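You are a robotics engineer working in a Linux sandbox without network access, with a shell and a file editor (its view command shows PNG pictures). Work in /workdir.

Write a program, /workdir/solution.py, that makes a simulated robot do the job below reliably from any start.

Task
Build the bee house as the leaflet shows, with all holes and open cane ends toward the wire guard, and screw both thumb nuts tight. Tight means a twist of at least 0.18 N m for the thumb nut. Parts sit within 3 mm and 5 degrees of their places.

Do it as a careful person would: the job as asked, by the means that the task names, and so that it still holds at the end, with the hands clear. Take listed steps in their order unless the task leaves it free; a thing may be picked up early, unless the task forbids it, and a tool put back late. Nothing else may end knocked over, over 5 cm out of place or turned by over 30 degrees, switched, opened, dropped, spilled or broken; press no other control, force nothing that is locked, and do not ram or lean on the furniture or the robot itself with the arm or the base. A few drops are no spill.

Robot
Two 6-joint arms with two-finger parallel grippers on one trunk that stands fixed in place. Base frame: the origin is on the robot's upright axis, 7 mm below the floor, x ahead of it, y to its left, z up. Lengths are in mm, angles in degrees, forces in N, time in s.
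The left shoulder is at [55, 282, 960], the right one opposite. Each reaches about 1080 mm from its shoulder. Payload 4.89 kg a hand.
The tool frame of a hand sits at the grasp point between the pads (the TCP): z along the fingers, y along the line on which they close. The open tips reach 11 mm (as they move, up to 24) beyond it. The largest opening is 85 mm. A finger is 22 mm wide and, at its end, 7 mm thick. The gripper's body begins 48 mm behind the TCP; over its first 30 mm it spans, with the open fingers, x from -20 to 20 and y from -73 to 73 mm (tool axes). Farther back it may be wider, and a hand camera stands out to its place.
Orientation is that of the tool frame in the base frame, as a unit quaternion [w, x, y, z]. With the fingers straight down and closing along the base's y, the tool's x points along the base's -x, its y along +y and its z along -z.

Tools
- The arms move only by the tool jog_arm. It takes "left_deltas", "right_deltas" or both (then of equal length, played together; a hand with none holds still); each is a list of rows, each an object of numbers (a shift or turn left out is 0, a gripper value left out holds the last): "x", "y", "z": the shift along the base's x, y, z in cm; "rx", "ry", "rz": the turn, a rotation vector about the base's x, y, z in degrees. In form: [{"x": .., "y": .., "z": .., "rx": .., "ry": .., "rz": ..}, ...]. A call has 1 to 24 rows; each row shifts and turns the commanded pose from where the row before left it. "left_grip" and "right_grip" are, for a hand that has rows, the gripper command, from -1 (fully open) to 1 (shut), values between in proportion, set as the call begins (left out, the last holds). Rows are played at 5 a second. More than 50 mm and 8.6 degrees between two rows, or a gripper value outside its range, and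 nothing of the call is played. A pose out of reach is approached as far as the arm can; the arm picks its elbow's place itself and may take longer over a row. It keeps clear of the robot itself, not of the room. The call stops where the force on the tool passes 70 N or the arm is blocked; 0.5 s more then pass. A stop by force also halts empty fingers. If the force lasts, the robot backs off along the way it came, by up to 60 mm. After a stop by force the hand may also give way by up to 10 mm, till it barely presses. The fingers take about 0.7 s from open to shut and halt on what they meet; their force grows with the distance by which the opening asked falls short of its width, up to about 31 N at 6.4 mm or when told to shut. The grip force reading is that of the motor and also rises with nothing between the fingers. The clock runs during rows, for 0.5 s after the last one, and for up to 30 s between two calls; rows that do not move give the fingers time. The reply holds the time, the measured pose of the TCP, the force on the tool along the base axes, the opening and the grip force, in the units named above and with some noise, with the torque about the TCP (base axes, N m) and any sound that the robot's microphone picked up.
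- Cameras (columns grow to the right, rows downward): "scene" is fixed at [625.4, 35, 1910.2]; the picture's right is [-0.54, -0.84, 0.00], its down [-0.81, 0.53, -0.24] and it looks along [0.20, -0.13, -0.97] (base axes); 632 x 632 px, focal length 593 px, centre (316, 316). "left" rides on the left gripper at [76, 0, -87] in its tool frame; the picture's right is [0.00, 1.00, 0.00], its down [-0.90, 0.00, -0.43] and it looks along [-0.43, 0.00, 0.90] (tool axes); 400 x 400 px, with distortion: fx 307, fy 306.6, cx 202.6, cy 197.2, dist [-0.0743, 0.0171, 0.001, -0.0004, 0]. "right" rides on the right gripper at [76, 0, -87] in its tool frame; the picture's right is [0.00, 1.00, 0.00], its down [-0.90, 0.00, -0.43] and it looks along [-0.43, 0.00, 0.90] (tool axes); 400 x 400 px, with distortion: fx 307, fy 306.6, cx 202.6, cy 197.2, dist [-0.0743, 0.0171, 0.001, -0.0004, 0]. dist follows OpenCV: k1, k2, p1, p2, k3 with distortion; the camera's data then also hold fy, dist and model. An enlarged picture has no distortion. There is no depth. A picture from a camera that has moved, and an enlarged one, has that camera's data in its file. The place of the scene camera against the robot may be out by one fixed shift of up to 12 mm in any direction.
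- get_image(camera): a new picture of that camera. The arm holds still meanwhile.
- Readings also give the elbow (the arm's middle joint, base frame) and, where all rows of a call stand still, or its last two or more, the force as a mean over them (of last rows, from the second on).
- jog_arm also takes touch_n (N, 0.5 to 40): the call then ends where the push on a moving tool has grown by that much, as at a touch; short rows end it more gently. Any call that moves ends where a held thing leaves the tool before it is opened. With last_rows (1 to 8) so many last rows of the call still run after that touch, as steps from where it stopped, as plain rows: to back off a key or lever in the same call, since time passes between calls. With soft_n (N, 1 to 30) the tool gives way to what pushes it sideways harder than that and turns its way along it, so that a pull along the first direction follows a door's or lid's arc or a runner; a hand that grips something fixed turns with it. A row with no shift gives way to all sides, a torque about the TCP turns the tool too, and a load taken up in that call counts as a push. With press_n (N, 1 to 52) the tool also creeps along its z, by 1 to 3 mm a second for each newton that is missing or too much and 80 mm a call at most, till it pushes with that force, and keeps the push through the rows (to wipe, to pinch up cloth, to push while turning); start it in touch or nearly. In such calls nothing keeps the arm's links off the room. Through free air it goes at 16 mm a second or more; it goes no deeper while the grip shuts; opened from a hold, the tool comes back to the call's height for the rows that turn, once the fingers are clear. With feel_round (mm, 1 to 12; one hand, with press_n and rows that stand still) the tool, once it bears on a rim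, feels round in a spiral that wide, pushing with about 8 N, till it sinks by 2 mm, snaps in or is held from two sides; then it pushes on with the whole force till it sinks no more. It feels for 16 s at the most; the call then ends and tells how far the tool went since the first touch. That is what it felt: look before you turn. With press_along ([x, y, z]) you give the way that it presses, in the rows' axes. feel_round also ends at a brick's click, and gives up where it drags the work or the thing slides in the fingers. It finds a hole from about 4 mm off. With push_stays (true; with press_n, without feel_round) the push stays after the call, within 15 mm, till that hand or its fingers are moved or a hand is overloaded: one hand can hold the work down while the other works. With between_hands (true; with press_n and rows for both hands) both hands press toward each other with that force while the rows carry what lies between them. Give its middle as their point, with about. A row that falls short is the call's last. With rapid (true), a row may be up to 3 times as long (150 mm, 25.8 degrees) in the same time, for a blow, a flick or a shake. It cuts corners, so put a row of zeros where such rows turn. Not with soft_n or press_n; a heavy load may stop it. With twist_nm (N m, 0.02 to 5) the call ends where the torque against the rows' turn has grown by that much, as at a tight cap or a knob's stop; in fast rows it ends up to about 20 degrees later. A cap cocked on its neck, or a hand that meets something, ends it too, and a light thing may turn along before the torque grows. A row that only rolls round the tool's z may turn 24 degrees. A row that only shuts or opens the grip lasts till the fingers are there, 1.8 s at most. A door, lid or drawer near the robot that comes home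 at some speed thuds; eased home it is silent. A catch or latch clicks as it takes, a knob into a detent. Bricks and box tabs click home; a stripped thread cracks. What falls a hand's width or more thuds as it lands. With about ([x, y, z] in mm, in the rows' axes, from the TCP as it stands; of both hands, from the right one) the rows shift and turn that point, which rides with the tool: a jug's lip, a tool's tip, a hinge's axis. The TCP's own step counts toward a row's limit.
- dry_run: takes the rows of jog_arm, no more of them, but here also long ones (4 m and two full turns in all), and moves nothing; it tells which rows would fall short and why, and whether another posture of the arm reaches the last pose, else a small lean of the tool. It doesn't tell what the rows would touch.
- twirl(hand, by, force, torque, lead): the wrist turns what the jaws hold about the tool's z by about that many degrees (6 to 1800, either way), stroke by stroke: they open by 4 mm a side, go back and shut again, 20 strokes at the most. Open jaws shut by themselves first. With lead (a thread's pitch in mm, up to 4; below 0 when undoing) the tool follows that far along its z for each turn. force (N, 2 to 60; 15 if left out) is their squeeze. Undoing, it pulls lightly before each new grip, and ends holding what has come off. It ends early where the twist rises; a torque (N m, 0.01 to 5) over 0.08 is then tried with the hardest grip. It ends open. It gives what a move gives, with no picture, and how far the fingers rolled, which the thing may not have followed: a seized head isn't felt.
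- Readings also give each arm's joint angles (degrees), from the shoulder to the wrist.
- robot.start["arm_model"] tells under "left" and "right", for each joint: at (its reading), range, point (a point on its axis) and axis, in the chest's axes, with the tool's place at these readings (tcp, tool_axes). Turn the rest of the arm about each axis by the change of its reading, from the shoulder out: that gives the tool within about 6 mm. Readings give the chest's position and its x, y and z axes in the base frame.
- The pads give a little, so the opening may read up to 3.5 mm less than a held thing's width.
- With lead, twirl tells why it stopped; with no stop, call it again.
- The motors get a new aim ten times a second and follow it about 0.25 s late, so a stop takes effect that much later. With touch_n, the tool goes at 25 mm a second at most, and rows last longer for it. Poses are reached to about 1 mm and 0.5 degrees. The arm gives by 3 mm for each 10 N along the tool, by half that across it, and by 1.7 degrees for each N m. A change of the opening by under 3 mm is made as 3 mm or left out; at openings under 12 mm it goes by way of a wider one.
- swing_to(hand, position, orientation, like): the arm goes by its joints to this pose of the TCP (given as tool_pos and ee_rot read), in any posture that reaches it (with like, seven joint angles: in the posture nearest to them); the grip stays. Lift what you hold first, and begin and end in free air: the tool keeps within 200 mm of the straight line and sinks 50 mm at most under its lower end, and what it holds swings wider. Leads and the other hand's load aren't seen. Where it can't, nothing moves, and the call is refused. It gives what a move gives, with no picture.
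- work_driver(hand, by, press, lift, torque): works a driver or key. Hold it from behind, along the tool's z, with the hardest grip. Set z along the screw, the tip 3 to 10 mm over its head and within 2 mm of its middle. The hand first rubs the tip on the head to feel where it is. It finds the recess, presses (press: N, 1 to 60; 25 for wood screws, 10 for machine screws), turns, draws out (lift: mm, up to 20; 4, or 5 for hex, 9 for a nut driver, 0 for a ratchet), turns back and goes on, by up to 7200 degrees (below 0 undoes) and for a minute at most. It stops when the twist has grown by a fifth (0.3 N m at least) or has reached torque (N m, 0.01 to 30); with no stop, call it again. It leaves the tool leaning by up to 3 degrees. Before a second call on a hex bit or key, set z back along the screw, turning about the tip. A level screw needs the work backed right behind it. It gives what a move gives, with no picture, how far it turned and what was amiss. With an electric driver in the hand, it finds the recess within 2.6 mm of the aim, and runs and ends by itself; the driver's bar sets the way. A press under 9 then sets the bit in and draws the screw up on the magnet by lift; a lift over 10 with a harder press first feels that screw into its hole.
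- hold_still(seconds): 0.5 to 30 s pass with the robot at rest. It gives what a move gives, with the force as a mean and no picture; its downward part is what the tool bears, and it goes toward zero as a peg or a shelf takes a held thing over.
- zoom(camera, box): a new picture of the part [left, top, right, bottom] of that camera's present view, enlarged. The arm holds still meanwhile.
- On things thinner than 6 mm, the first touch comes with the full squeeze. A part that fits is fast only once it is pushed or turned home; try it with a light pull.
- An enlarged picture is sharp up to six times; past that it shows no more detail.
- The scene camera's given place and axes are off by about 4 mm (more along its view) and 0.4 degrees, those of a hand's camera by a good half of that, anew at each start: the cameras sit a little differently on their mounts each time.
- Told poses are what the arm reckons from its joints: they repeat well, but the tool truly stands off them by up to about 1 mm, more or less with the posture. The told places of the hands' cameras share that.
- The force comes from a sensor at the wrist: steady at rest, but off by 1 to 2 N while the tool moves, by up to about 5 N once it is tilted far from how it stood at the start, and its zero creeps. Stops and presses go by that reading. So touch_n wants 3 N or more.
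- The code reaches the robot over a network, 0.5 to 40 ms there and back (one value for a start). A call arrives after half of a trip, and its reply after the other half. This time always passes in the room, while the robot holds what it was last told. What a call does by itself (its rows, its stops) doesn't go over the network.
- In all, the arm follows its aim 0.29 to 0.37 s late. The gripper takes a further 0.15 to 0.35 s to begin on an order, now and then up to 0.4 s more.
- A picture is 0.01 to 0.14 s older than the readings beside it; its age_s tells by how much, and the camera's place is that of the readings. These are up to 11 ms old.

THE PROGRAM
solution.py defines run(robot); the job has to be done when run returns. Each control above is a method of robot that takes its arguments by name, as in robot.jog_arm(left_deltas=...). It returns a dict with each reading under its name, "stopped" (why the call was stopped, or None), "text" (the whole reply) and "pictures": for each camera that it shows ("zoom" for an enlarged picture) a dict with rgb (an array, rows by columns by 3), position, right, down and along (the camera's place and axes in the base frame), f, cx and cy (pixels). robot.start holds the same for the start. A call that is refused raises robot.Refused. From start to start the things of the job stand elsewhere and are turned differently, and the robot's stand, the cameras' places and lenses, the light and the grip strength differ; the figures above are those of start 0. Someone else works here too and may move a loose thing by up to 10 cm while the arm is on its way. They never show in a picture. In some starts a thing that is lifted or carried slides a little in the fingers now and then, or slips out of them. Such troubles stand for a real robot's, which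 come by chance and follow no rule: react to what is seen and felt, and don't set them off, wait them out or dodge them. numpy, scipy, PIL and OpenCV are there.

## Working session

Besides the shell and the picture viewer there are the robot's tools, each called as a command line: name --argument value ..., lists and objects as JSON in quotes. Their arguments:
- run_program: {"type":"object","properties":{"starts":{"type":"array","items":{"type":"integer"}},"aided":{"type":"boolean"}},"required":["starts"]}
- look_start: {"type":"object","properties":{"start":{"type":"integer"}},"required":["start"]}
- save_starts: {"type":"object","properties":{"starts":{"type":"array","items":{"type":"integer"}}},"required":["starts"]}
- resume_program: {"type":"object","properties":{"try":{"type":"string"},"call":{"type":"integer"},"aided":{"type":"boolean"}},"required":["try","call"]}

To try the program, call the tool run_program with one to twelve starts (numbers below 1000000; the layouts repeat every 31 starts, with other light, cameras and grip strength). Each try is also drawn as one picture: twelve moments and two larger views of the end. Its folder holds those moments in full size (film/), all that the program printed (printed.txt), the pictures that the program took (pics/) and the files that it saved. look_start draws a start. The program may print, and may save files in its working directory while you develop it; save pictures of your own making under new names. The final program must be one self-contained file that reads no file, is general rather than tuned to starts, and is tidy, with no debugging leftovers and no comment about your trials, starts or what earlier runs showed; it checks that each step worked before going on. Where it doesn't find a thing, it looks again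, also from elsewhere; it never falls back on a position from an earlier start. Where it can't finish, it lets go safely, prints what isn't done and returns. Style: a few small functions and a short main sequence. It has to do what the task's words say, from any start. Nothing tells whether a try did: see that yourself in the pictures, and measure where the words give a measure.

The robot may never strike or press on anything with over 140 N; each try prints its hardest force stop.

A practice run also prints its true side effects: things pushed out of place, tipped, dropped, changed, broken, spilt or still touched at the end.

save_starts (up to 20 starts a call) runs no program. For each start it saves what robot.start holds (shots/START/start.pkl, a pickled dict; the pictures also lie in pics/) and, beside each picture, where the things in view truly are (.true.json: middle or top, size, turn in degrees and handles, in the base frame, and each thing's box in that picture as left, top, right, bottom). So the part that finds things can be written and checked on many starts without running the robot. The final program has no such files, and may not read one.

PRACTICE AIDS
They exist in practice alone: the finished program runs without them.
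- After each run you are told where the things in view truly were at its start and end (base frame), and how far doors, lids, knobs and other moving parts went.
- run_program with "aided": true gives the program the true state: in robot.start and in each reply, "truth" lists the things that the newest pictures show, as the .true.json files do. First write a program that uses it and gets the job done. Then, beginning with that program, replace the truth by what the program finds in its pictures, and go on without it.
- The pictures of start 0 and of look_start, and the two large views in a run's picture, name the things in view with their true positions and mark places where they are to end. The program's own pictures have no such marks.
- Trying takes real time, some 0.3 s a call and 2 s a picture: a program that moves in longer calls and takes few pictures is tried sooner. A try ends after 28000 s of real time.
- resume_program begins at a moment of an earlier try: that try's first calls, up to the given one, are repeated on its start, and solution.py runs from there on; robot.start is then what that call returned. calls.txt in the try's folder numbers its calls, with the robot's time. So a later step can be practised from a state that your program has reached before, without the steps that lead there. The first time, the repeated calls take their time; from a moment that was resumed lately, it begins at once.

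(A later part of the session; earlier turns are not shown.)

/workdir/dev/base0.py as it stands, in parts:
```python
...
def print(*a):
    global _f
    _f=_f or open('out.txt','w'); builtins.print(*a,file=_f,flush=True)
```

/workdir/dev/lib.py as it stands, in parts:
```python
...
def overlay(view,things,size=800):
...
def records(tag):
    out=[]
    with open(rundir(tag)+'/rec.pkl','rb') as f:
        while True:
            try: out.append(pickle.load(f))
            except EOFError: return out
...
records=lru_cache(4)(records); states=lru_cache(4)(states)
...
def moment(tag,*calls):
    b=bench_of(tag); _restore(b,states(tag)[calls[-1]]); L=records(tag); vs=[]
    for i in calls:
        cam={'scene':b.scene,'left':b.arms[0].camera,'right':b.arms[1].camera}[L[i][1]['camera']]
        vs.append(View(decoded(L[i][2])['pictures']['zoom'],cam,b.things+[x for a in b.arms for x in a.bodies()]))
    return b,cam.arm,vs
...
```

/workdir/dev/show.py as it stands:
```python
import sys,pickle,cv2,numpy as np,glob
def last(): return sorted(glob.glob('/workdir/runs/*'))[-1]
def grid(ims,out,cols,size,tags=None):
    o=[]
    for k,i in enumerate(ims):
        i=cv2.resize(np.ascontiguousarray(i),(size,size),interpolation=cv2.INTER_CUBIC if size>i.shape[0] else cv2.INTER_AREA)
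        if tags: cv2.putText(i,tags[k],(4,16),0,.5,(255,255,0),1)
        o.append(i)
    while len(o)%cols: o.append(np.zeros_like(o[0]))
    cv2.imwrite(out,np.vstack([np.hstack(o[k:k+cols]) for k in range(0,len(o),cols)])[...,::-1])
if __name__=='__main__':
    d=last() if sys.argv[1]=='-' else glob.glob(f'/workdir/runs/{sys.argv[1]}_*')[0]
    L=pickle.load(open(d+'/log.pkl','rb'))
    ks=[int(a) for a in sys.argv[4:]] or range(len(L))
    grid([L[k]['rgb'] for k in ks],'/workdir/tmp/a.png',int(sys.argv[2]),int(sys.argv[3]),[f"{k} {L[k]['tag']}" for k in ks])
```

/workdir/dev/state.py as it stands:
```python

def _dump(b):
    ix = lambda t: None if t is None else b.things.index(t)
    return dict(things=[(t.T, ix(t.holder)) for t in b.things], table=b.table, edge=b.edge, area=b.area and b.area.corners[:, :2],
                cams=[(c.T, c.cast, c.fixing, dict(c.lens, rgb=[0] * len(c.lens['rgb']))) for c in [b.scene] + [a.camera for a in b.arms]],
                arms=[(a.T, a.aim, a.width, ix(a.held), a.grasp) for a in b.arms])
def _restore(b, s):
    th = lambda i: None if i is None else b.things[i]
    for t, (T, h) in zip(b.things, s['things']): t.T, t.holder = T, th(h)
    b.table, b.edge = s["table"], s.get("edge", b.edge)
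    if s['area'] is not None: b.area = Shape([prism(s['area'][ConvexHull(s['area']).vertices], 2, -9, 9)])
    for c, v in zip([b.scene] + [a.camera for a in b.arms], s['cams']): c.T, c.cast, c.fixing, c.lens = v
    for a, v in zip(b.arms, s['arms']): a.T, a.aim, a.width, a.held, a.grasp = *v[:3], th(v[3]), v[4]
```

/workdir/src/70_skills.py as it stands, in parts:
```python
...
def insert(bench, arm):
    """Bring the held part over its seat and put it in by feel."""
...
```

```bash
cd /workdir; sed -n '/^\[815 /,$p' runs/026_start209/out.txt | grep -v "settled\|either\|seated\|lowered" | cut -c1-120 | head -60; python - <<'E'
import sys; sys.path.insert(0,"/workdir/dev")
from lib import *
L=records('026:201')
for i in (589,594,729,734,739):
    n,k,r=L[i]; print(i,r['stopped'],r.get('left_ft_force'),r.get('left_ft_torque'))
L=records('026:209')
for i in range(815,900):
    n,k,r=L[i]
    if r.get('stopped'): print(i,list(k)[0],len(k['right_deltas']),r['stopped'][:90],r.get('right_ft_force'),r.get('right_ft_torque'),r['right_grip_width'],r['right_grasp_force'])
E
```

```text
[815 1842s] gripped 28.0 [-0.2 -0.6 -0.4] [-0.01 -0.04  0.03]
[817 1846s] stroke -36 0.01 [0.2 0.  0. ] [ 896.59 -495.7   912.17]
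[819 1851s] gripped 27.2 [-0.4  0.  -0.3] [-0.12 -0.09  0.01]
[821 1855s] stroke -36 0.04 [0.2 0.1 0. ] [ 896.6  -495.7   911.97]
[823 1860s] gripped 27.6 [ 0.3 -0.3 -0.1] [-0.07  0.    0.02]
[825 1864s] stroke -36 0.04 [ 0.3 -0.1  0.2] [ 896.61 -495.69  911.77]
[827 1869s] gripped 28.0 [-0.8  1.9  0.5] [-0.18  0.03  0.05]
[828 1872s] stopped -11 -0.21
[830 1874s] stroke -27 0.34 [-0.2 -0.3  0.3] [ 896.63 -495.7   911.57]
[832 1879s] gripped 27.2 [ 0.2 -0.1  0.3] [0.08 0.06 0.05]
[833 1880s] stopped 36 -0.0
[835 1882s] stroke 20 0.16 [ 0.2  0.8 -0.2] [ 896.62 -495.71  911.39]
[837 1885s] gripped 27.2 [-0.5 -0.1  0.8] [-0.15 -0.04  0.07]
[838 1885s] stopped 35 -0.01
[840 1888s] stroke 19 0.14 [-0.1 -0.4  0.1] [ 896.63 -495.67  911.35]
[841 1891s] direct thumb nut right 0.4 [-0.   -0.   27.41  0.    0.   60.  ]
[843 1895s] confirm thumb nut 0.51 [-1.74 -0.03 -0.04 -0.   -0.   -0.08]
[846 1901s] gripped 27.2 [-0.5 -0.6  0.5] [ 0.09 -0.01 -0.04]
[847 1903s] TROUBLE thumb nut something slipped out of the right hand [ 863.48 -316.79  958.49]
[851 1911s] inspect floor right 0.36 [ 885.85 -393.46    0.03   -0.17    0.06  -76.65] True
[854 1919s] FIND floor scene 0.12 [ 910 -345    0    0    0 -167]
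[855 1919s] FIND floor scene 0.17 [ 822 -394    0    0    0 -102]
[858 1939s] FIND floor right 0.13 [ 840 -352    0    0    0    6]
[860 1947s] FIND floor right 0.23 [ 860 -404    0    0    0  -58]
[862 1956s] inspect floor right 0.16 [ 860.43 -404.65    0.     -0.     -0.    -58.01] True
[864 1961s] FIND floor right 0.60 [ 888 -392    0    0    0  -80]
[866 1973s] inspect floor right 0.38 [ 887.65 -392.94    0.      0.      0.    -78.29] True
[868 1980s] FIND floor right 0.47 [ 886 -386    0    0    0  -76]
[870 1990s] inspect floor right 0.43 [ 887.52 -390.61   -0.     -0.      0.    -80.44] True
[873 1998s] FIND thumb nut scene 0.41 [1040 -434    0    0    0 -140] 0.45 [1046 -436   14   89  -18  -18] 0.43 [1095 -2
[878 2015s] inspect thumb nut right 0.67 [ 870.79 -299.76  162.53   -2.49    0.41 -141.58] True
[878 2015s] direct thumb nut right 0.5 [ -1.34  -2.32  29.17   6.28 -10.88  59.77]
[880 2024s] confirm thumb nut 0.65 [-0.05  0.02 -0.02  0.    0.   -0.07]
[883 2030s] gripped 26.8 [0.2 0.  3.2] [-0.1  -0.03  0.01]
[885 2035s] TROUBLE thumb nut something slipped out of the right hand [ 871.47 -300.17  960.59]
[889 2043s] inspect floor right 0.83 [ 887.14 -374.91   -0.     -0.      0.    -80.19] True
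[892 2051s] FIND thumb nut scene 0.28 [1041 -434    0    0    0 -156] 0.50 [1046 -435   14   89  -18  -18] 0.53 [1096 -1
[897 2069s] inspect thumb nut right 0.28 [1097.74 -213.81   17.17   55.31   -6.36 -145.79] True
[902 2084s] inspect thumb nut right 0.0 [1048.52 -430.76  -25.87   93.92   -9.3    -7.65] False
[907 2100s] inspect thumb nut right 0.19 [1109.36 -207.79    9.74   76.69   17.84 -129.73] True
[910 2110s] FIND thumb nut scene 0.26 [1081 -253    0    0    0 -156] 0.61 [1088 -240   14   89  -14  -14] 0.29 [1083 -2
[916 2138s] inspect thumb nut right 0.39 [1096.69 -262.33   43.23   23.52 -105.62 -140.11] True
[922 2164s] inspect thumb nut right 0.34 [1096.85 -259.86   30.65    3.09  119.05  129.37] True
[926 2182s] inspect thumb nut right 0.76 [ 871.69 -283.4   159.55    1.39   -0.57 -149.55] True
[926 2182s] direct thumb nut right 3.1 [ -1.36  -5.07  29.82  15.69 -20.45  73.83]
[928 2194s] confirm thumb nut 0.65 [-0.24  0.31 -0.01  0.    0.    0.04]
[931 2200s] gripped 30.0 [-1.   0.1 -0.4] [-0.05 -0.21  0.12]
[931 2200s] TROUBLE thumb nut the fingers missed the thumb nut [ 871.3  -283.07  913.09]
[935 2209s] inspect floor right 0.8 [ 887.24 -374.23   -0.     -0.      0.    -80.18] True
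[937 2214s] inspect thumb nut right 0.72 [ 871.43 -283.01  159.55    1.4    -0.64 -154.68] True
[937 2214s] direct thumb nut right 1.7 [  0.    -0.    27.41  -0.     0.   105.  ]
[939 2220s] confirm thumb nut 0.56 [-0.06 -0.03 -0.01  0.    0.    0.1 ]
[942 2226s] gripped 27.2 [ 1.1 -0.2  2.9] [ 0.    0.25 -0.05]
[945 2235s] recheck thumb nut 0.13 0.49 [  0.24   0.39 -13.46  -6.36  -1.51   0.01]
[946 2235s] confirm floor 0.1 [-0.9  -0.34 -0.06  0.    0.   -1.3 ]
[946 2235s] TROUBLE thumb nut the floor is not where it was [ 872.56 -283.7   948.03]
[946 2235s] relay thumb nut ['right'] 0.0 [ 620.  -630.   745.9   -0.    -0.  -142. ]
[947 2237s] TROUBLE thumb nut something slipped out of the right hand [ 873.12 -284.23  966.24]
[951 2245s] inspect floor right 0.0 [ 887.24 -374.23   -0.     -0.      0.    -80.18] True
[954 2252s] FIND floor scene 0.30 [ 920 -332    0    0    0  -48]
589 stopped in row 12 (left hand): the torque grew by the amount asked; the commanded pose is now the measured one [0.3, 0.8, -0.4] [-0.04, -0.03, -0.08]
594 stopped in row 12 (left hand): the torque grew by the amount asked; the commanded pose is now the measured one [1.2, 0.9, -0.2] [0.0, -0.15, 0.02]
729 stopped in row 5 (left hand): the torque grew by the amount asked; the commanded pose is now the measured one [-0.6, 0.7, -0.1] [0.03, -0.02, -0.25]
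734 stopped in row 3 (left hand): the torque grew by the amount asked; the commanded pose is now the measured one [-1.3, -0.2, -0.1] [0.06, -0.2, -0.36]
739 stopped in row 2 (left hand): the torque grew by the amount asked; the commanded pose is now the measured one [-0.3, 0.8, 0.3] [-0.06, -0.09, -0.29]
828 twist_nm 12 stopped in row 10 (right hand): the torque grew by the amount asked; the commanded pose is [0.3, 0.2, -0.6] [-0.04, 0.01, -0.21] 27.2 34.6
833 twist_nm 13 stopped in row 2 (right hand): the torque grew by the amount asked; the commanded pose is  [0.5, 0.0, -0.2] [-0.05, 0.04, 0.0] 27.2 34.1
838 twist_nm 12 stopped in row 2 (right hand): the torque grew by the amount asked; the commanded pose is  [0.0, -0.1, -0.3] [-0.05, -0.01, -0.01] 27.2 34.5
847 right_deltas 12 stopped in row 9 (right hand): the held thing left the tool; the commanded pose is now the [0.1, -0.2, -1.4] [0.02, -0.01, 0.01] 0.0 28.2
885 right_deltas 15 stopped in row 9 (right hand): the held thing left the tool; the commanded pose is now the [-0.3, 0.1, 0.1] [-0.02, -0.06, 0.0] 0.0 26.4
```

View /workdir/runs/026_start209/film.png

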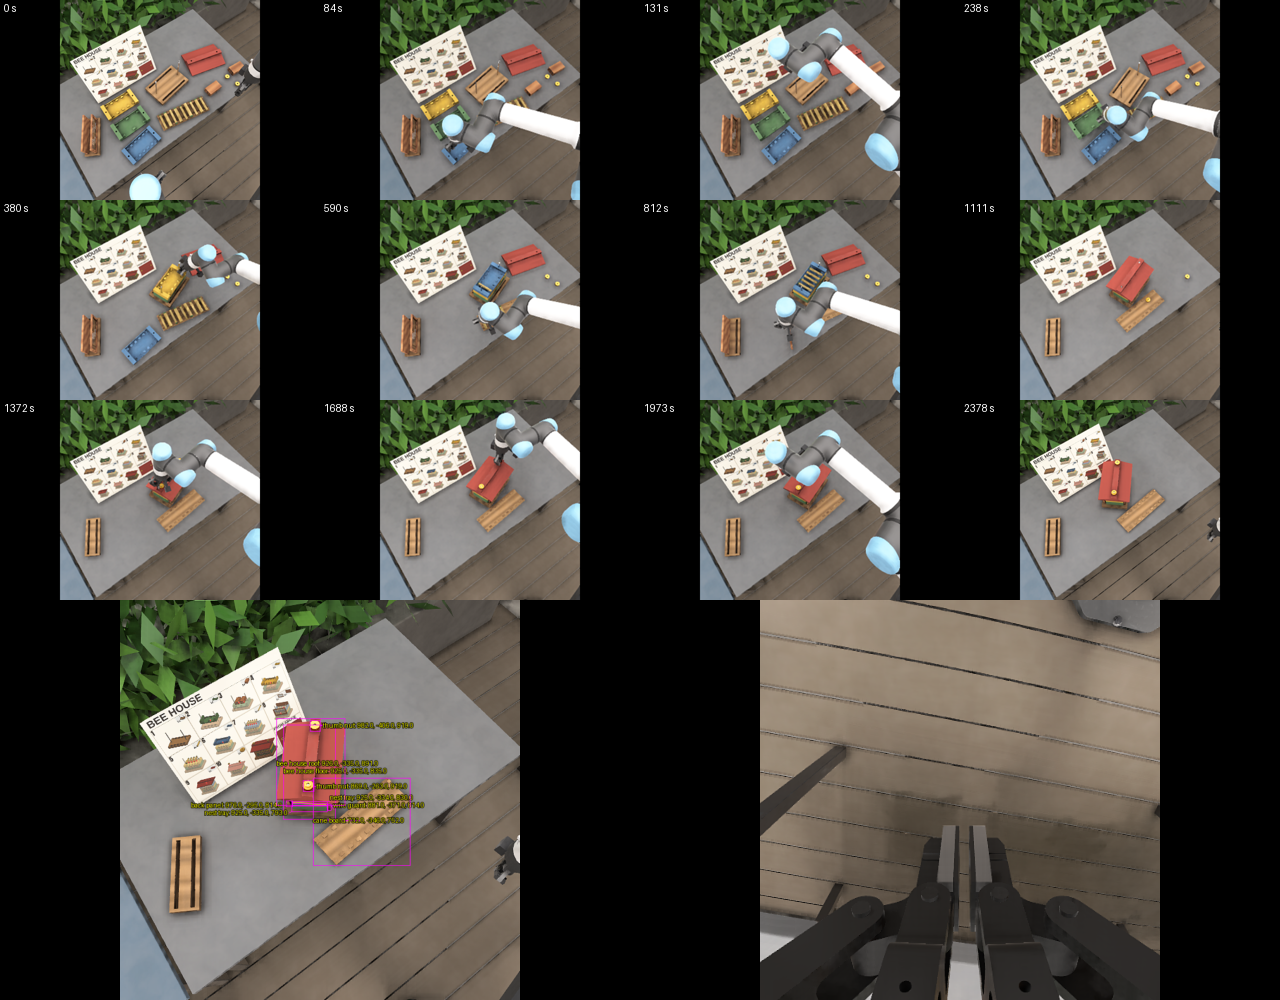

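```bash
cd /workdir; cat > dev/strokes.py <<'E'
import glob,re,sys,numpy as np
from scipy.spatial.transform import Rotation
for d in sorted(sum([glob.glob(f'/workdir/runs/{t}_*') for t in sys.argv[1:]],[])):
    segs=[];stop=None
    for l in open(d+'/out.txt'):
        w=l.split('] ',1)[-1].split()
        if not w: continue
        if w[0]=='turning':
            v=np.array(l.split('[')[-1].strip(']\n').split(),float); segs.append([round(np.degrees(np.arccos(min(1,Rotation.from_rotvec(v[3:],degrees=True).as_matrix()[2,2])))),[]])
        elif w[0]=='stopped': stop=w[1]
        elif w[0]=='stroke' and segs: segs[-1][1].append((f's{stop}:' if stop else '')+str(round(float(w[2])*100))); stop=None
    for lean,s in segs:
        early=[f'{i}={x}' for i,x in enumerate(s[:-6]) if 's' in x or abs(int(x))>9]
        print(d[-12:].replace('_start',':')[-7:],'lean',lean,'n',len(s),' '.join(early[:12]),'|',' '.join(s[-6:]))
E
python dev/strokes.py 023 026
```

```text
/023:62 lean 12 n 32  | 3 3 3 9 s19:24 s31:42
/023:62 lean 12 n 33  | 2 3 12 s12:-1 s35:34 s35:31
/023:62 lean 12 n 21 0=s35:15 1=s35:14 2=s35:11 3=s36:11 4=s35:14 5=s35:15 6=s35:9 7=s35:10 8=s36:5 9=s35:6 10=s36:8 11=s36:6 | s36:17 s36:19 s35:18 s35:20 s37:33 s36:32
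/023:64 lean 12 n 45 29=10 30=s17:19 31=s34:8 32=s10:13 33=s34:10 34=s7:15 35=s35:12 36=s36:11 37=s35:13 38=s35:12 | s36:6 s35:14 s35:15 s35:9 s35:17 s35:12
/023:64 lean 12 n 45 0=s34:14 1=s34:6 2=s34:17 3=s34:15 4=s34:15 5=s33:16 6=s32:11 7=s32:15 8=s32:19 9=s31:13 10=s30:14 11=s29:12 | s24:3 s23:5 s23:1 s23:3 s23:5 s23:8
/023:64 lean 12 n 45 0=s23:12 1=s23:15 2=s22:14 3=s22:11 4=s22:11 5=s22:9 6=s22:11 7=s22:1 8=s22:5 9=s21:4 10=s21:7 11=s21:7 | s16:10 s16:6 s16:7 s15:6 s15:-2 s15:6
/023:64 lean 12 n 45 0=s14:5 1=s15:8 2=s14:5 3=s14:11 4=s14:6 5=s14:-6 6=s13:9 7=s13:5 8=s14:10 9=s-19:6 10=s13:6 11=s12:9 | s10:17 s34:3 s11:4 s-23:12 s10:10 s10:16
/023:64 lean 12 n 45 0=s8:13 1=s10:15 2=s9:16 3=s9:16 4=s9:15 5=s9:16 6=s35:10 7=s34:8 8=s34:10 9=s36:3 10=s36:8 11=s9:15 | s36:14 s35:11 s35:13 s34:10 s7:13 s35:9
/023:64 lean 12 n 45 0=s35:11 1=s35:12 2=s35:5 3=s35:13 4=s35:13 5=s35:9 6=s35:12 7=s35:13 8=s34:11 9=s35:11 10=s35:13 11=s35:13 | s35:14 s35:15 s36:15 s35:14 s35:16 s35:15
/023:65 lean 24 n 45 29=12 30=s-16:19 31=s34:10 32=s35:7 33=s9:14 34=s10:16 35=s35:12 36=s36:7 37=s36:13 38=s36:14 | s35:15 s36:13 s36:16 s36:19 s35:19 s35:18
/023:65 lean 24 n 38 0=s35:14 1=s35:19 2=s35:18 3=s35:3 4=s34:19 5=s34:19 6=s34:16 7=s34:19 8=s33:19 9=s33:18 10=s32:16 11=s31:18 | s23:15 s25:17 s24:16 s24:17 s24:21 s24:21
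/023:65 lean 0 n 45 29=10 30=s-2:34 31=s16:20 32=s16:18 33=s15:19 34=s14:19 35=s34:4 36=s35:4 37=s35:8 38=s35:8 | s12:14 s12:19 s35:10 s35:11 s34:10 s35:13
/023:65 lean 0 n 35 0=s35:11 1=s35:11 2=s35:12 3=s36:15 4=s35:13 5=s36:14 6=s36:14 7=s35:15 8=s36:15 9=s36:16 10=s36:15 11=s36:17 | s32:21 s32:19 s32:19 s31:19 s31:20 s31:22
/023:65 lean 24 n 13 0=s23:16 1=s23:14 2=s25:16 3=s24:18 4=s23:19 5=s24:8 6=s24:14 | s24:13 s24:18 s23:18 s23:21 s23:18 s23:22
/023:70 lean 12 n 32  | 0 1 -1 15 s15:34 s30:23
/023:70 lean 24 n 32  | 2 0 3 13 s14:29 s28:26
/023:70 lean 12 n 2  | s26:25 s24:21
/023:72 lean 12 n 34  | 2 6 s15:6 s31:34 s36:11 s35:29
/023:72 lean 24 n 32  | 3 0 5 14 s-1:44 s34:26
/023:72 lean 12 n 2  | s21:40 s36:28
/023:75 lean 12 n 45 30=s-8:30 31=s35:7 32=s36:8 33=s10:17 34=s35:11 35=s8:14 36=s8:15 37=s35:15 38=s35:14 | s35:14 s35:15 s36:17 s36:15 s35:16 s35:17
/023:75 lean 12 n 45 0=s35:17 1=s35:8 2=s34:18 3=s34:8 4=s34:17 5=s34:18 6=s34:17 7=s33:7 8=s33:19 9=s32:19 10=s32:7 11=s32:18 | s22:16 s22:17 s22:13 s22:11 s22:19 s22:18
/023:75 lean 12 n 45 0=s21:14 1=s21:19 2=s21:16 3=s21:19 4=s21:18 5=s20:17 6=s20:20 7=s20:18 8=s20:21 9=s19:13 10=s19:4 11=s19:17 | s14:20 s13:17 s13:19 s13:20 s13:18 s13:18
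/023:75 lean 12 n 45 0=s12:17 1=s13:18 2=s33:5 3=s35:5 4=s12:16 5=s12:19 6=s12:19 7=s12:18 8=s12:6 9=s12:18 10=s11:13 11=s34:5 | s9:15 s35:12 s36:14 s35:13 s36:13 s35:14
/023:75 lean 12 n 45 0=s8:15 1=s35:13 2=s8:8 3=s8:17 4=s35:14 5=s35:14 6=s36:15 7=s36:13 8=s34:9 9=s35:14 10=s36:13 11=s35:13 | s35:13 s35:13 s34:0 s35:12 s35:13 s35:15
/023:75 lean 12 n 45 0=s35:15 1=s35:14 2=s35:12 3=s35:12 4=s35:14 5=s35:12 6=s35:14 7=s35:3 8=s35:14 9=s35:11 10=s35:17 11=s35:13 | s34:17 s34:15 s34:14 s34:16 s33:16 s34:15
/023:79 lean 0 n 32  | 0 1 0 8 s20:29 s35:51
/023:79 lean 24 n 32  | 5 0 -2 9 s20:37 s35:42
/023:79 lean 0 n 2  | s35:48 s35:45
/023:81 lean 0 n 34  | 3 7 s4:42 s22:21 s20:18 s19:21
/023:81 lean 0 n 32  | 1 -2 1 9 s7:36 s25:23
/023:81 lean 0 n 45 0=s18:17 1=s18:19 2=s18:17 3=s18:18 4=s17:18 5=s17:19 6=s16:19 7=s33:19 8=s16:22 9=s14:17 10=s15:18 11=s13:18 | s34:6 s34:3 s34:4 s34:5 s33:20 s34:17
/023:81 lean 0 n 25 0=s34:18 1=s33:19 2=s34:20 3=s34:19 4=s33:18 5=s33:19 6=s33:19 7=s33:20 8=s33:19 9=s33:21 10=s32:18 11=s32:17 | s31:20 s30:21 s31:18 s30:16 s30:20 s30:22
/023:82 lean 24 n 32  | 5 1 5 7 s1:39 s35:31
/023:82 lean 0 n 45 30=s-2:43 31=s36:8 32=s35:6 33=s35:6 34=s35:6 35=s36:10 36=s34:5 37=s36:13 38=s34:7 | s36:1 s35:13 s35:15 s36:15 s35:12 s36:17
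/023:82 lean 0 n 13 0=s36:17 1=s35:13 2=s36:15 3=s36:16 4=s35:15 5=s35:19 6=s36:19 | s36:19 s36:21 s36:22 s36:19 s36:20 s36:24
/023:82 lean 24 n 3  | s34:29 s36:20 s34:28
026:200 lean 24 n 33  | 4 3 11 s17:7 s15:15 s13:18
026:200 lean 0 n 33  | 3 3 11 s15:29 s33:16 s32:15
026:200 lean 36 n 3  | s27:12 s22:9 s26:19
026:201 lean 36 n 3  | s-29:1 s-36:6 s-35:3
026:201 lean 0 n 33  | 1 1 14 s11:36 s27:58 s36:10
026:201 lean 36 n 8 0=s-35:9 | 1 s-36:3 2 -1 3 s-36:-1
026:202 lean 12 n 33  | 2 3 11 s13:34 s36:36 s31:26
026:202 lean 0 n 33  | 2 1 7 s6:53 s24:29 s24:33
026:202 lean 0 n 3  | s30:20 s29:32 s28:33
026:203 lean 0 n 33  | 1 3 9 s16:34 s32:51 s35:32
026:203 lean 36 n 33  | 2 1 11 s9:22 s23:42 s36:28
026:203 lean 0 n 3  | s35:36 s32:30 s32:32
026:205 lean 12 n 33  | 3 3 6 s17:35 s33:48 s22:27
026:205 lean 0 n 33  | 1 3 5 s15:33 s35:44 s28:29
026:205 lean 0 n 3  | s36:30 s35:29 s34:25
026:206 lean 36 n 35 24=12 | 5 s2:25 s18:13 7 9 s13:5
026:206 lean 0 n 33  | 2 6 13 s0:16 s22:13 s22:12
026:206 lean 36 n 3  | s25:13 s22:6 s-6:9
026:207 lean 0 n 33  | 3 2 11 s18:23 s35:30 s35:31
026:207 lean 36 n 33 4=11 | 3 3 14 s11:31 s25:47 s36:20
026:207 lean 0 n 3  | s34:45 s24:29 s23:29
026:208 lean 24 n 33 16=11 | 3 1 7 s9:26 s24:43 s36:30
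026:208 lean 0 n 33  | 2 3 6 s12:35 s28:54 s36:12
026:208 lean 24 n 3  | s35:35 s21:30 s19:28
026:209 lean 0 n 33  | 2 1 14 s10:44 s28:19 s27:19
026:209 lean 0 n 33  | 1 4 4 s-11:34 s36:16 s35:14
026:210 lean 0 n 33  | 3 4 10 s17:42 s36:52 s28:38
026:210 lean 24 n 33  | 4 5 11 s11:39 s27:54 s35:10
026:210 lean 0 n 3  | s28:39 s27:40 s27:33
026:211 lean 24 n 33  | 4 0 10 s21:28 s35:11 s33:2
026:211 lean 0 n 33  | 2 2 6 s-8:24 s14:18 s12:16
026:211 lean 36 n 3  | s4:14 s4:14 s29:11
```

```bash
cd /workdir; sed -n '/direct yellow/,/direct thick/p' runs/026_start204/out.txt | grep -v "either" | cut -c1-140 | head -60
```

```text
[139 371s] direct yellow tray left 3.6 [ 91.   -19.79  36.08  28.19 -28.19  86.76]
[144 388s] confirm floor 0.68 [ 0.51  0.53  0.43 -0.03 -0.05 -0.17]
[146 393s] confirm yellow tray 0.77 [-0.18  0.74  0.14 -0.02 -0.03 -0.04]
[147 396s] settled 0 [-0.29  0.26  0.3   0.11 -0.05  0.14]
[148 398s] lowered 24 left -0.1 [ 0.1 -0.1  0. ] [ 0.01 -0.01  0.05]
[149 399s] gripped 22.1 [-0.1 -0.2  0.4] [0.08 0.01 0.08]
[152 408s] recheck yellow tray 0.59 0.59 [-0.08  0.03  0.69  0.04  0.32 -0.03]
[153 410s] settled 0 [ 0.29  0.15  0.64  0.13  0.16 -0.23]
[155 417s] lowered 115.6 left 5.1 [-1.4  0.8  6.8] [-0.17  0.    0.02]
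[155 417s] BLOCKED yellow tray 0 0 0 [ 0.63 -0.84  3.38 -0.71 -0.45  0.15]
[157 421s] recheck yellow tray 0.62 0.69 [-0.22  1.48  1.01  2.56  0.4   0.07]
[159 425s] settled 1 [-0.11 -0.27  0.69 -0.02 -0.16 -0.05]
[161 431s] lowered 115.6 left 5.1 [-1.4  1.7  7.4] [-0.23  0.07 -0.04]
[161 431s] BLOCKED yellow tray 0 0 0 [ 0.55 -0.48  3.4  -0.45 -0.54  0.01]
[163 435s] recheck yellow tray 0.49 0.67 [-0.18  1.35  0.65  3.21  0.19  0.04]
[169 444s] settled 5 [-0.23 -0.28 -0.14 -0.06 -0.2   0.18]
[171 451s] lowered 115.6 left 4.5 [-1.8  2.8  6.3] [-0.28  0.04 -0.21]
[171 451s] BLOCKED yellow tray 0 1.1 0 [ 0.74 -1.84  3.58 -0.59 -0.48 -0.16]
[173 455s] recheck yellow tray 0.57 0.73 [ 0.14  2.14 -1.06  2.81 -0.62 -0.15]
[173 455s] TROUBLE yellow tray the yellow tray has shifted too far in the fingers [ 833.82 -302.22  961.3 ]
[173 455s] relay yellow tray ['left'] 0.1 [ 830.     30.    743.57   -0.     -0.   -103.  ]
[181 471s] settled 5 [ 0.79  0.33  0.19 -0.01 -0.46 -0.13]
[182 474s] lowered 33 left 2.7 [-0.6 -0.1 -0.1] [-0.08 -0.1   0.07]
[189 492s] inspect floor right 0.73 [ 835.55 -302.98    1.01    0.04   -0.51 -177.51] True
[194 506s] inspect yellow tray left 0.86 [ 828.5    29.1    -0.03    0.25    0.22 -102.48] True
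[194 506s] seated? yellow tray [  -7.37 -332.07  -67.12   -0.5     0.44   75.03]
[194 506s] direct yellow tray right 1.9 [ 91.   -17.39  36.62  18.82 -18.82  88.56]
[199 520s] confirm floor 0.64 [ 0.38  1.07 -0.37  0.08  0.   -0.11]
[201 526s] confirm yellow tray 0.75 [-0.86  1.03  0.15 -0.08  0.02 -0.01]
[202 528s] settled 0 [ 0.47  0.11 -0.41  0.34  0.12  0.21]
[203 530s] lowered 24 left -0.2 [ 0.3 -0.7 -1.2] [ 0.07 -0.08 -0.02]
[204 532s] gripped 22.1 [-0.3 -0.8 -1.2] [ 0.07 -0.14  0.02]
[207 540s] recheck yellow tray 0.7 0.7 [-0.02  0.26  0.1  -0.02  0.07 -0.04]
[211 547s] settled 3 [-0.14 -0.41  0.58  0.24  0.11  0.16]
[213 553s] lowered 115.6 left 5.5 [-0.8 -2.8  8. ] [-0.37 -0.08  0.08]
[213 553s] BLOCKED yellow tray 0 0 0 [ 0.33 -1.34  4.03 -0.96 -0.54 -0.16]
[215 557s] recheck yellow tray 0.66 0.72 [-0.05  0.88  0.99  2.44  0.14  0.07]
[219 564s] settled 3 [-0.01 -0.46  0.02  0.05 -0.06  0.09]
[221 571s] lowered 115.6 left 4.6 [-0.4  0.6  1.9] [-0.26 -0.1  -0.03]
[221 571s] BLOCKED yellow tray 0 0 0 [-0.14 -0.51  2.87 -0.38 -0.12 -0.14]
[223 575s] recheck yellow tray 0.65 0.68 [-0.16  1.06  1.25  3.46  0.36  0.03]
[225 579s] settled 1 [ 0.02 -0.13  0.37 -0.24 -0.47  0.12]
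[227 586s] lowered 115.6 left 4.2 [0.4 0.8 0.4] [-0.13  0.03  0.  ]
[227 586s] BLOCKED yellow tray 0 1.1 0 [-0.3  -0.87  1.76 -0.42  0.11 -0.21]
[229 590s] recheck yellow tray 0.64 0.74 [-0.08  0.9   1.19  3.57  0.26  0.07]
[231 594s] settled 1 [-0.11  0.18 -0.24 -0.54 -0.12  0.24]
[233 600s] lowered 115.6 left 3.9 [-1.6 -0.2  8. ] [-0.33  0.05 -0.16]
[237 607s] seated? yellow tray [-0.38  0.05  0.03  0.   -0.    0.04]
[237 607s] seated? thick cane [269.28  25.59 -73.08  -0.33   0.24  76.64]
[237 607s] direct thick cane right 1.9 [ 0.   20.79 19.4  -9.42  9.42 89.64]
```

```bash
cd /workdir; sed -n '/direct green/,/direct yellow/p' runs/026_start204/out.txt | grep -v "either" | cut -c1-140; grep "mount\|scene \[" runs/026_start204/out.txt | head -4; cat dev/pics.py
```

```text
[66 191s] direct green tray right 2.4 [ 91.   -29.39  48.62  18.82 -18.82  88.56]
[69 218s] confirm floor 0.92 [ 0.33  1.1   0.28 -0.04  0.02 -0.13]
[71 224s] confirm green tray 0.84 [ 0.04  0.04 -0.3  -0.04  0.03 -0.06]
[72 226s] settled 0 [-0.16  0.18  0.16  0.03  0.09  0.05]
[73 228s] lowered 24 left 0.5 [-0.9 -0.3 -1.5] [ 0.02 -0.25 -0.01]
[74 229s] gripped 22.1 [-1.  -0.3 -1.5] [ 0.13 -0.24  0.03]
[77 238s] recheck green tray 0.79 0.79 [ 0.01  0.25 -0.15  0.07 -0.01  0.  ]
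[81 244s] settled 3 [ 0.37 -0.01 -0.58 -0.1  -0.03 -0.07]
[83 253s] lowered 159.6 left 5.2 [0.1 0.  0.4] [-0.05  0.01 -0.03]
[83 253s] BLOCKED green tray 0 0 0 [ 0.38  1.58  4.23 -0.3  -0.2   0.2 ]
[85 257s] recheck green tray 0.27 0.81 [ 0.13  1.31 -4.38 -0.22 -0.42  0.04]
[88 263s] settled 2 [-0.43  0.19 -0.1   0.07 -0.1  -0.17]
[90 271s] lowered 159.6 left 1.6 [1.6 0.8 2.4] [-0.13  0.12 -0.03]
[94 277s] seated? green tray [ 0.02 -0.1  -0.   -0.    0.   -0.01]
[94 277s] seated? drilled block [ 321.05  110.62  -32.74   -0.17   -0.16 -115.77]
[94 277s] direct drilled block right 1.5 [ -0.   -22.03  33.62   9.42   9.42 -89.64]
[96 283s] confirm drilled block 0.89 [ 0.17  0.26 -0.22 -0.   -0.   -0.19]
[99 287s] settled 2 [ 0.05  0.68 -0.34  0.03 -0.18 -0.37]
[100 290s] lowered 24 left -0.6 [ 0.6 -0.5  1.2] [0.06 0.08 0.  ]
[101 292s] gripped 52.0 [ 0.5 -0.7  1.1] [0.06 0.07 0.  ]
[105 303s] recheck drilled block 0.85 0.85 [-0.01  0.02  0.02  0.05 -0.01 -0.01]
[106 303s] confirm floor 0.76 [-0.04 -0.51  0.34 -0.01  0.05 -0.34]
[109 309s] settled 2 [-0.31 -0.24  0.16  0.   -0.15 -0.2 ]
[110 312s] lowered 42.0 left 1.6 [-0.4 -0.3  3.1] [ 0.06  0.03 -0.03]
[114 316s] recheck drilled block 0.89 0 [-0. -0.  0. -0. -0.  0.]
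[114 316s] seated? drilled block [-0.05  0.1   0.   -0.    0.    0.01]
[114 316s] seated? drilled block [217.68 247.   -33.83   0.14   0.49 167.87]
[114 316s] direct drilled block right 1.6 [ -0.   -22.03  33.62   9.42   9.42 -89.64]
[117 328s] confirm drilled block 0.89 [ 0.26 -0.17 -0.23 -0.    0.    0.03]
[120 332s] settled 2 [-0.12 -0.17 -0.04 -0.05  0.14  0.02]
[121 334s] lowered 24 left 0.1 [-0.2 -1.2 -0.2] [ 0.16 -0.02  0.01]
[122 336s] gripped 52.0 [ 0.1 -0.8  0.7] [0.09 0.01 0.02]
[126 350s] recheck drilled block 0.85 0.85 [ 0.01  0.05 -0.02  0.1   0.01  0.02]
[127 350s] confirm floor 0.85 [-0.24 -0.43  0.29  0.15 -0.1   0.21]
[129 354s] settled 1 [ 0.31  0.48 -0.17 -0.11  0.26 -0.02]
[130 357s] lowered 42.0 left 7.4 [ 0.2 -0.1 -0.4] [ 0.03  0.03 -0.02]
[130 357s] BLOCKED drilled block 0 0 0 [-0.06 -0.81  5.79 -0.55 -0.13 -0.08]
[132 360s] recheck drilled block 0.74 0.86 [-0.12  0.76  1.04  1.79 -0.11  0.13]
[133 360s] confirm floor 0.79 [ 0.25 -0.15 -0.07  0.11 -0.04  0.03]
[134 363s] settled 0 [ 0.26 -0.05 -0.48 -0.27  0.37  0.21]
[135 366s] lowered 42.0 left 3.1 [-1.5  1.5  5.3] [-0.36  0.03 -0.14]
[139 371s] recheck drilled block 0.38 0.57 [-0.14 -0.21  0.72 -0.02  0.    0.29]
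[139 371s] seated? drilled block [-0.05 -0.59  0.72 -0.02  0.    0.32]
[139 371s] seated? yellow tray [-121.   -259.34  -67.15   -0.24    0.22   74.48]
[139 371s] direct yellow tray left 3.6 [ 91.   -19.79  36.08  28.19 -28.19  86.76]
[18 67s] mount left [-1.08  1.82  1.22 -0.07 -0.02  0.16] [np.float64(0.84), np.float64(0.87), np.float64(0.87)] 743.6804883393397
[34 101s] mount right [ 1.79 -1.01  6.83  0.04 -0.17 -0.25] [np.float64(0.95), np.float64(0.89), np.float64(0.93)] 743.4495372104276
[66 191s] scene [ 0.96  7.72  1.11 -0.01 -0.26  0.59] 0.8985948058153028
from lib import *
ims=[];labs=[]
for a in sys.argv[3:]:
    tag,idx=a.split('=') if '=' in a else (a,None); L=records(tag)
    ks=[k for k in (eval('np.r_['+idx+']') if idx else range(1,len(L))) if k<len(L) and L[k][0]=='zoom']
    ims+=[decoded(L[k][2])['pictures']['zoom']['rgb'] for k in ks]; labs+=[f"{tag} {k} {L[k][1]['camera'][0]}" for k in ks]
tiles(ims,'/workdir/tmp/a.png',int(sys.argv[1]),int(sys.argv[2]),labs)
```

```bash
cd /workdir; cat > tmp/t6.py <<'E'
import sys; sys.path.insert(0,"/workdir/dev")
from lib import *
ims=[]
for c in (113,126,127,138,139,144):
    b,arm,vs=moment('026:204',c); ims.append(overlay(vs[0],b.house+[b.parts[2]]+[b.parts[1]],520))
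cv2.imwrite('/workdir/tmp/a.png',np.vstack([np.hstack(ims[i:i+3]) for i in range(0,len(ims),3)])[...,::-1])
E
python tmp/t6.py; sed -n '/direct wire/,$p' runs/026_start204/out.txt | grep -v "either\|FIND" | cut -c1-140 | head -50
```

```text
[426 992s] direct wire guard left 7.4 [ 57.92  -0.   118.67  55.62  -0.   171.19]
[431 1008s] confirm wire guard 0.92 [ 0.95  0.31  0.01 -0.    0.01 -0.05]
[434 1012s] settled 2 [-0.66  0.22 -0.05  0.3  -0.04  0.13]
[435 1014s] lowered 24 left 0.4 [ 0.5 -0.3 -0.1] [0.03 0.03 0.05]
[436 1016s] gripped 9.1 [ 0.6 -0.4 -0.2] [0.05 0.03 0.06]
[444 1039s] recheck wire guard 0.76 0.88 [ 2.39 -0.06 -0.05  0.02 -0.06  0.07]
[445 1039s] confirm floor 0.37 [ 0.01 -0.58  1.27 -0.33 -0.1   1.01]
[445 1039s] TROUBLE wire guard the floor is not where it was [ 829.31 -243.13  956.76]
[445 1039s] relay wire guard ['left'] 0.0 [740.    60.   743.57   0.     0.   156.  ]
[449 1050s] settled 2 [0.51 0.26 0.18 0.01 0.18 0.11]
[450 1052s] lowered 33 left 3.6 [ 0.6  0.2 -0.2] [-0.07 -0.03  0.  ]
[457 1073s] inspect floor right 0.52 [ 835.08 -301.8     0.      0.      0.   -177.88] True
[463 1105s] inspect floor right 0.53 [ 835.09 -301.69    0.     -0.     -0.   -177.89] True
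[467 1118s] inspect floor right 0.56 [ 835.09 -301.82    0.     -0.     -0.   -177.85] True
[472 1133s] inspect wire guard left 0.81 [741.25  59.16   0.59  -0.25  -0.04 155.49] True
[472 1133s] seated? wire guard [  80.26 -306.24  -11.41   -0.02    0.18  -26.66]
[472 1133s] direct wire guard right 0.4 [  0.    -0.   116.88   0.     0.   180.  ]
[477 1147s] confirm wire guard 0.91 [-1.55  1.13 -0.08  0.    0.01  0.25]
[478 1149s] settled 0 [-0.47  0.3   0.06 -0.1  -0.04 -0.03]
[479 1151s] lowered 24 left -0.2 [ 0.3 -0.7  0.6] [0.12 0.03 0.  ]
[480 1152s] gripped 8.8 [ 0.3 -0.7  0.7] [ 0.09  0.05 -0.01]
[482 1159s] TROUBLE wire guard something slipped out of the right hand [783.84 -84.79 952.38]
[486 1168s] inspect floor right 0.65 [ 835.38 -301.36    0.     -0.     -0.   -177.75] True
[494 1197s] inspect wire guard left 0.84 [768.6   -8.48   5.26  17.73 118.54 117.71] True
[494 1197s] seated? wire guard [  55.25 -237.27   -6.74   89.47  -15.18  -15.12]
[496 1213s] edge 0.24616893 [460.49  44.29 743.57   0.     0.   -12.  ] 463.48894874846036
[496 1213s] drag wire guard left [-214.85  109.63   -0.      0.      0.     95.04] 1.4285714285714286
[498 1221s] confirm wire guard 0.66 [ 0.22  0.63 -0.16  0.02 -0.01  0.12]
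[499 1223s] settled 0 [-0.12  0.16  0.05  0.1  -0.32  0.02]
[500 1226s] lowered 24 left 0.6 [-0.4 -0.8  0.1] [ 0.12 -0.03  0.01]
[506 1248s] inspect wire guard left 0.11 [579.6   68.27   5.1   64.2  -77.34 -76.86] True
[512 1275s] inspect wire guard left 0.0 [480.6  211.45 -10.77   7.44 -13.4  112.09] False
[516 1290s] inspect wire guard left 0.0 [495.11 148.64 -32.65 -28.13  29.17  92.29] False
[522 1339s] inspect wire guard right 0.0 [ 686.36 -270.5   -76.86   24.01   -6.75  -97.38] False
[528 1371s] inspect wire guard left 0.0 [532.09 116.61  -1.96 -36.16   5.95  85.59] False
[532 1384s] inspect wire guard left 0.0 [473.31  92.8  -12.8   84.9   67.99  55.21] False
[538 1414s] inspect wire guard left 0.0 [975.62 196.98 -74.67   9.7   -1.98 163.8 ] False
[543 1440s] inspect wire guard left 0.0 [970.92 134.66 -19.38  11.97 148.41  60.52] False
[555 1498s] inspect wire guard left 0.0 [985.12 170.79 -76.45  -7.87  39.55 -19.99] False
[561 1531s] inspect wire guard right 0.0 [ 605.29 -224.96  -24.31   21.24   20.67 -100.07] False
[571 1586s] inspect wire guard left 0.0 [979.91 183.81 -68.02  -9.04  -0.26 -15.87] False
[580 1636s] inspect wire guard right 0.0 [ 709.74 -236.27  -54.1     6.93  -26.75 -101.99] False
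[584 1656s] inspect wire guard right 0.0 [ 709.15 -198.83   -5.83   57.99  -68.06  -84.87] False
[592 1700s] inspect wire guard left 0.0 [1026.47  691.79  -25.63  -21.88  -11.41   51.88] False
[596 1725s] inspect wire guard left 0.0 [ 885.73  595.25   -2.8   -27.93 -109.96 -131.61] False
[600 1751s] inspect wire guard left 0.0 [985.46 194.04 -52.12 -12.67  -5.14 165.33] False
[608 1798s] inspect wire guard right 0.0 [ 600.93 -240.84  -20.96   31.09   38.53  -96.55] False
[617 1846s] inspect wire guard left 0.0 [922.31 732.53  17.37  88.97 -12.64  -7.96] False
[621 1872s] inspect wire guard left 0.04 [ 476.84  415.07  110.91 -123.96 -128.47    0.06] True
[626 1887s] inspect wire guard left 0.0 [969.1  753.83  -4.73  82.06 -22.42  -1.77] False
```

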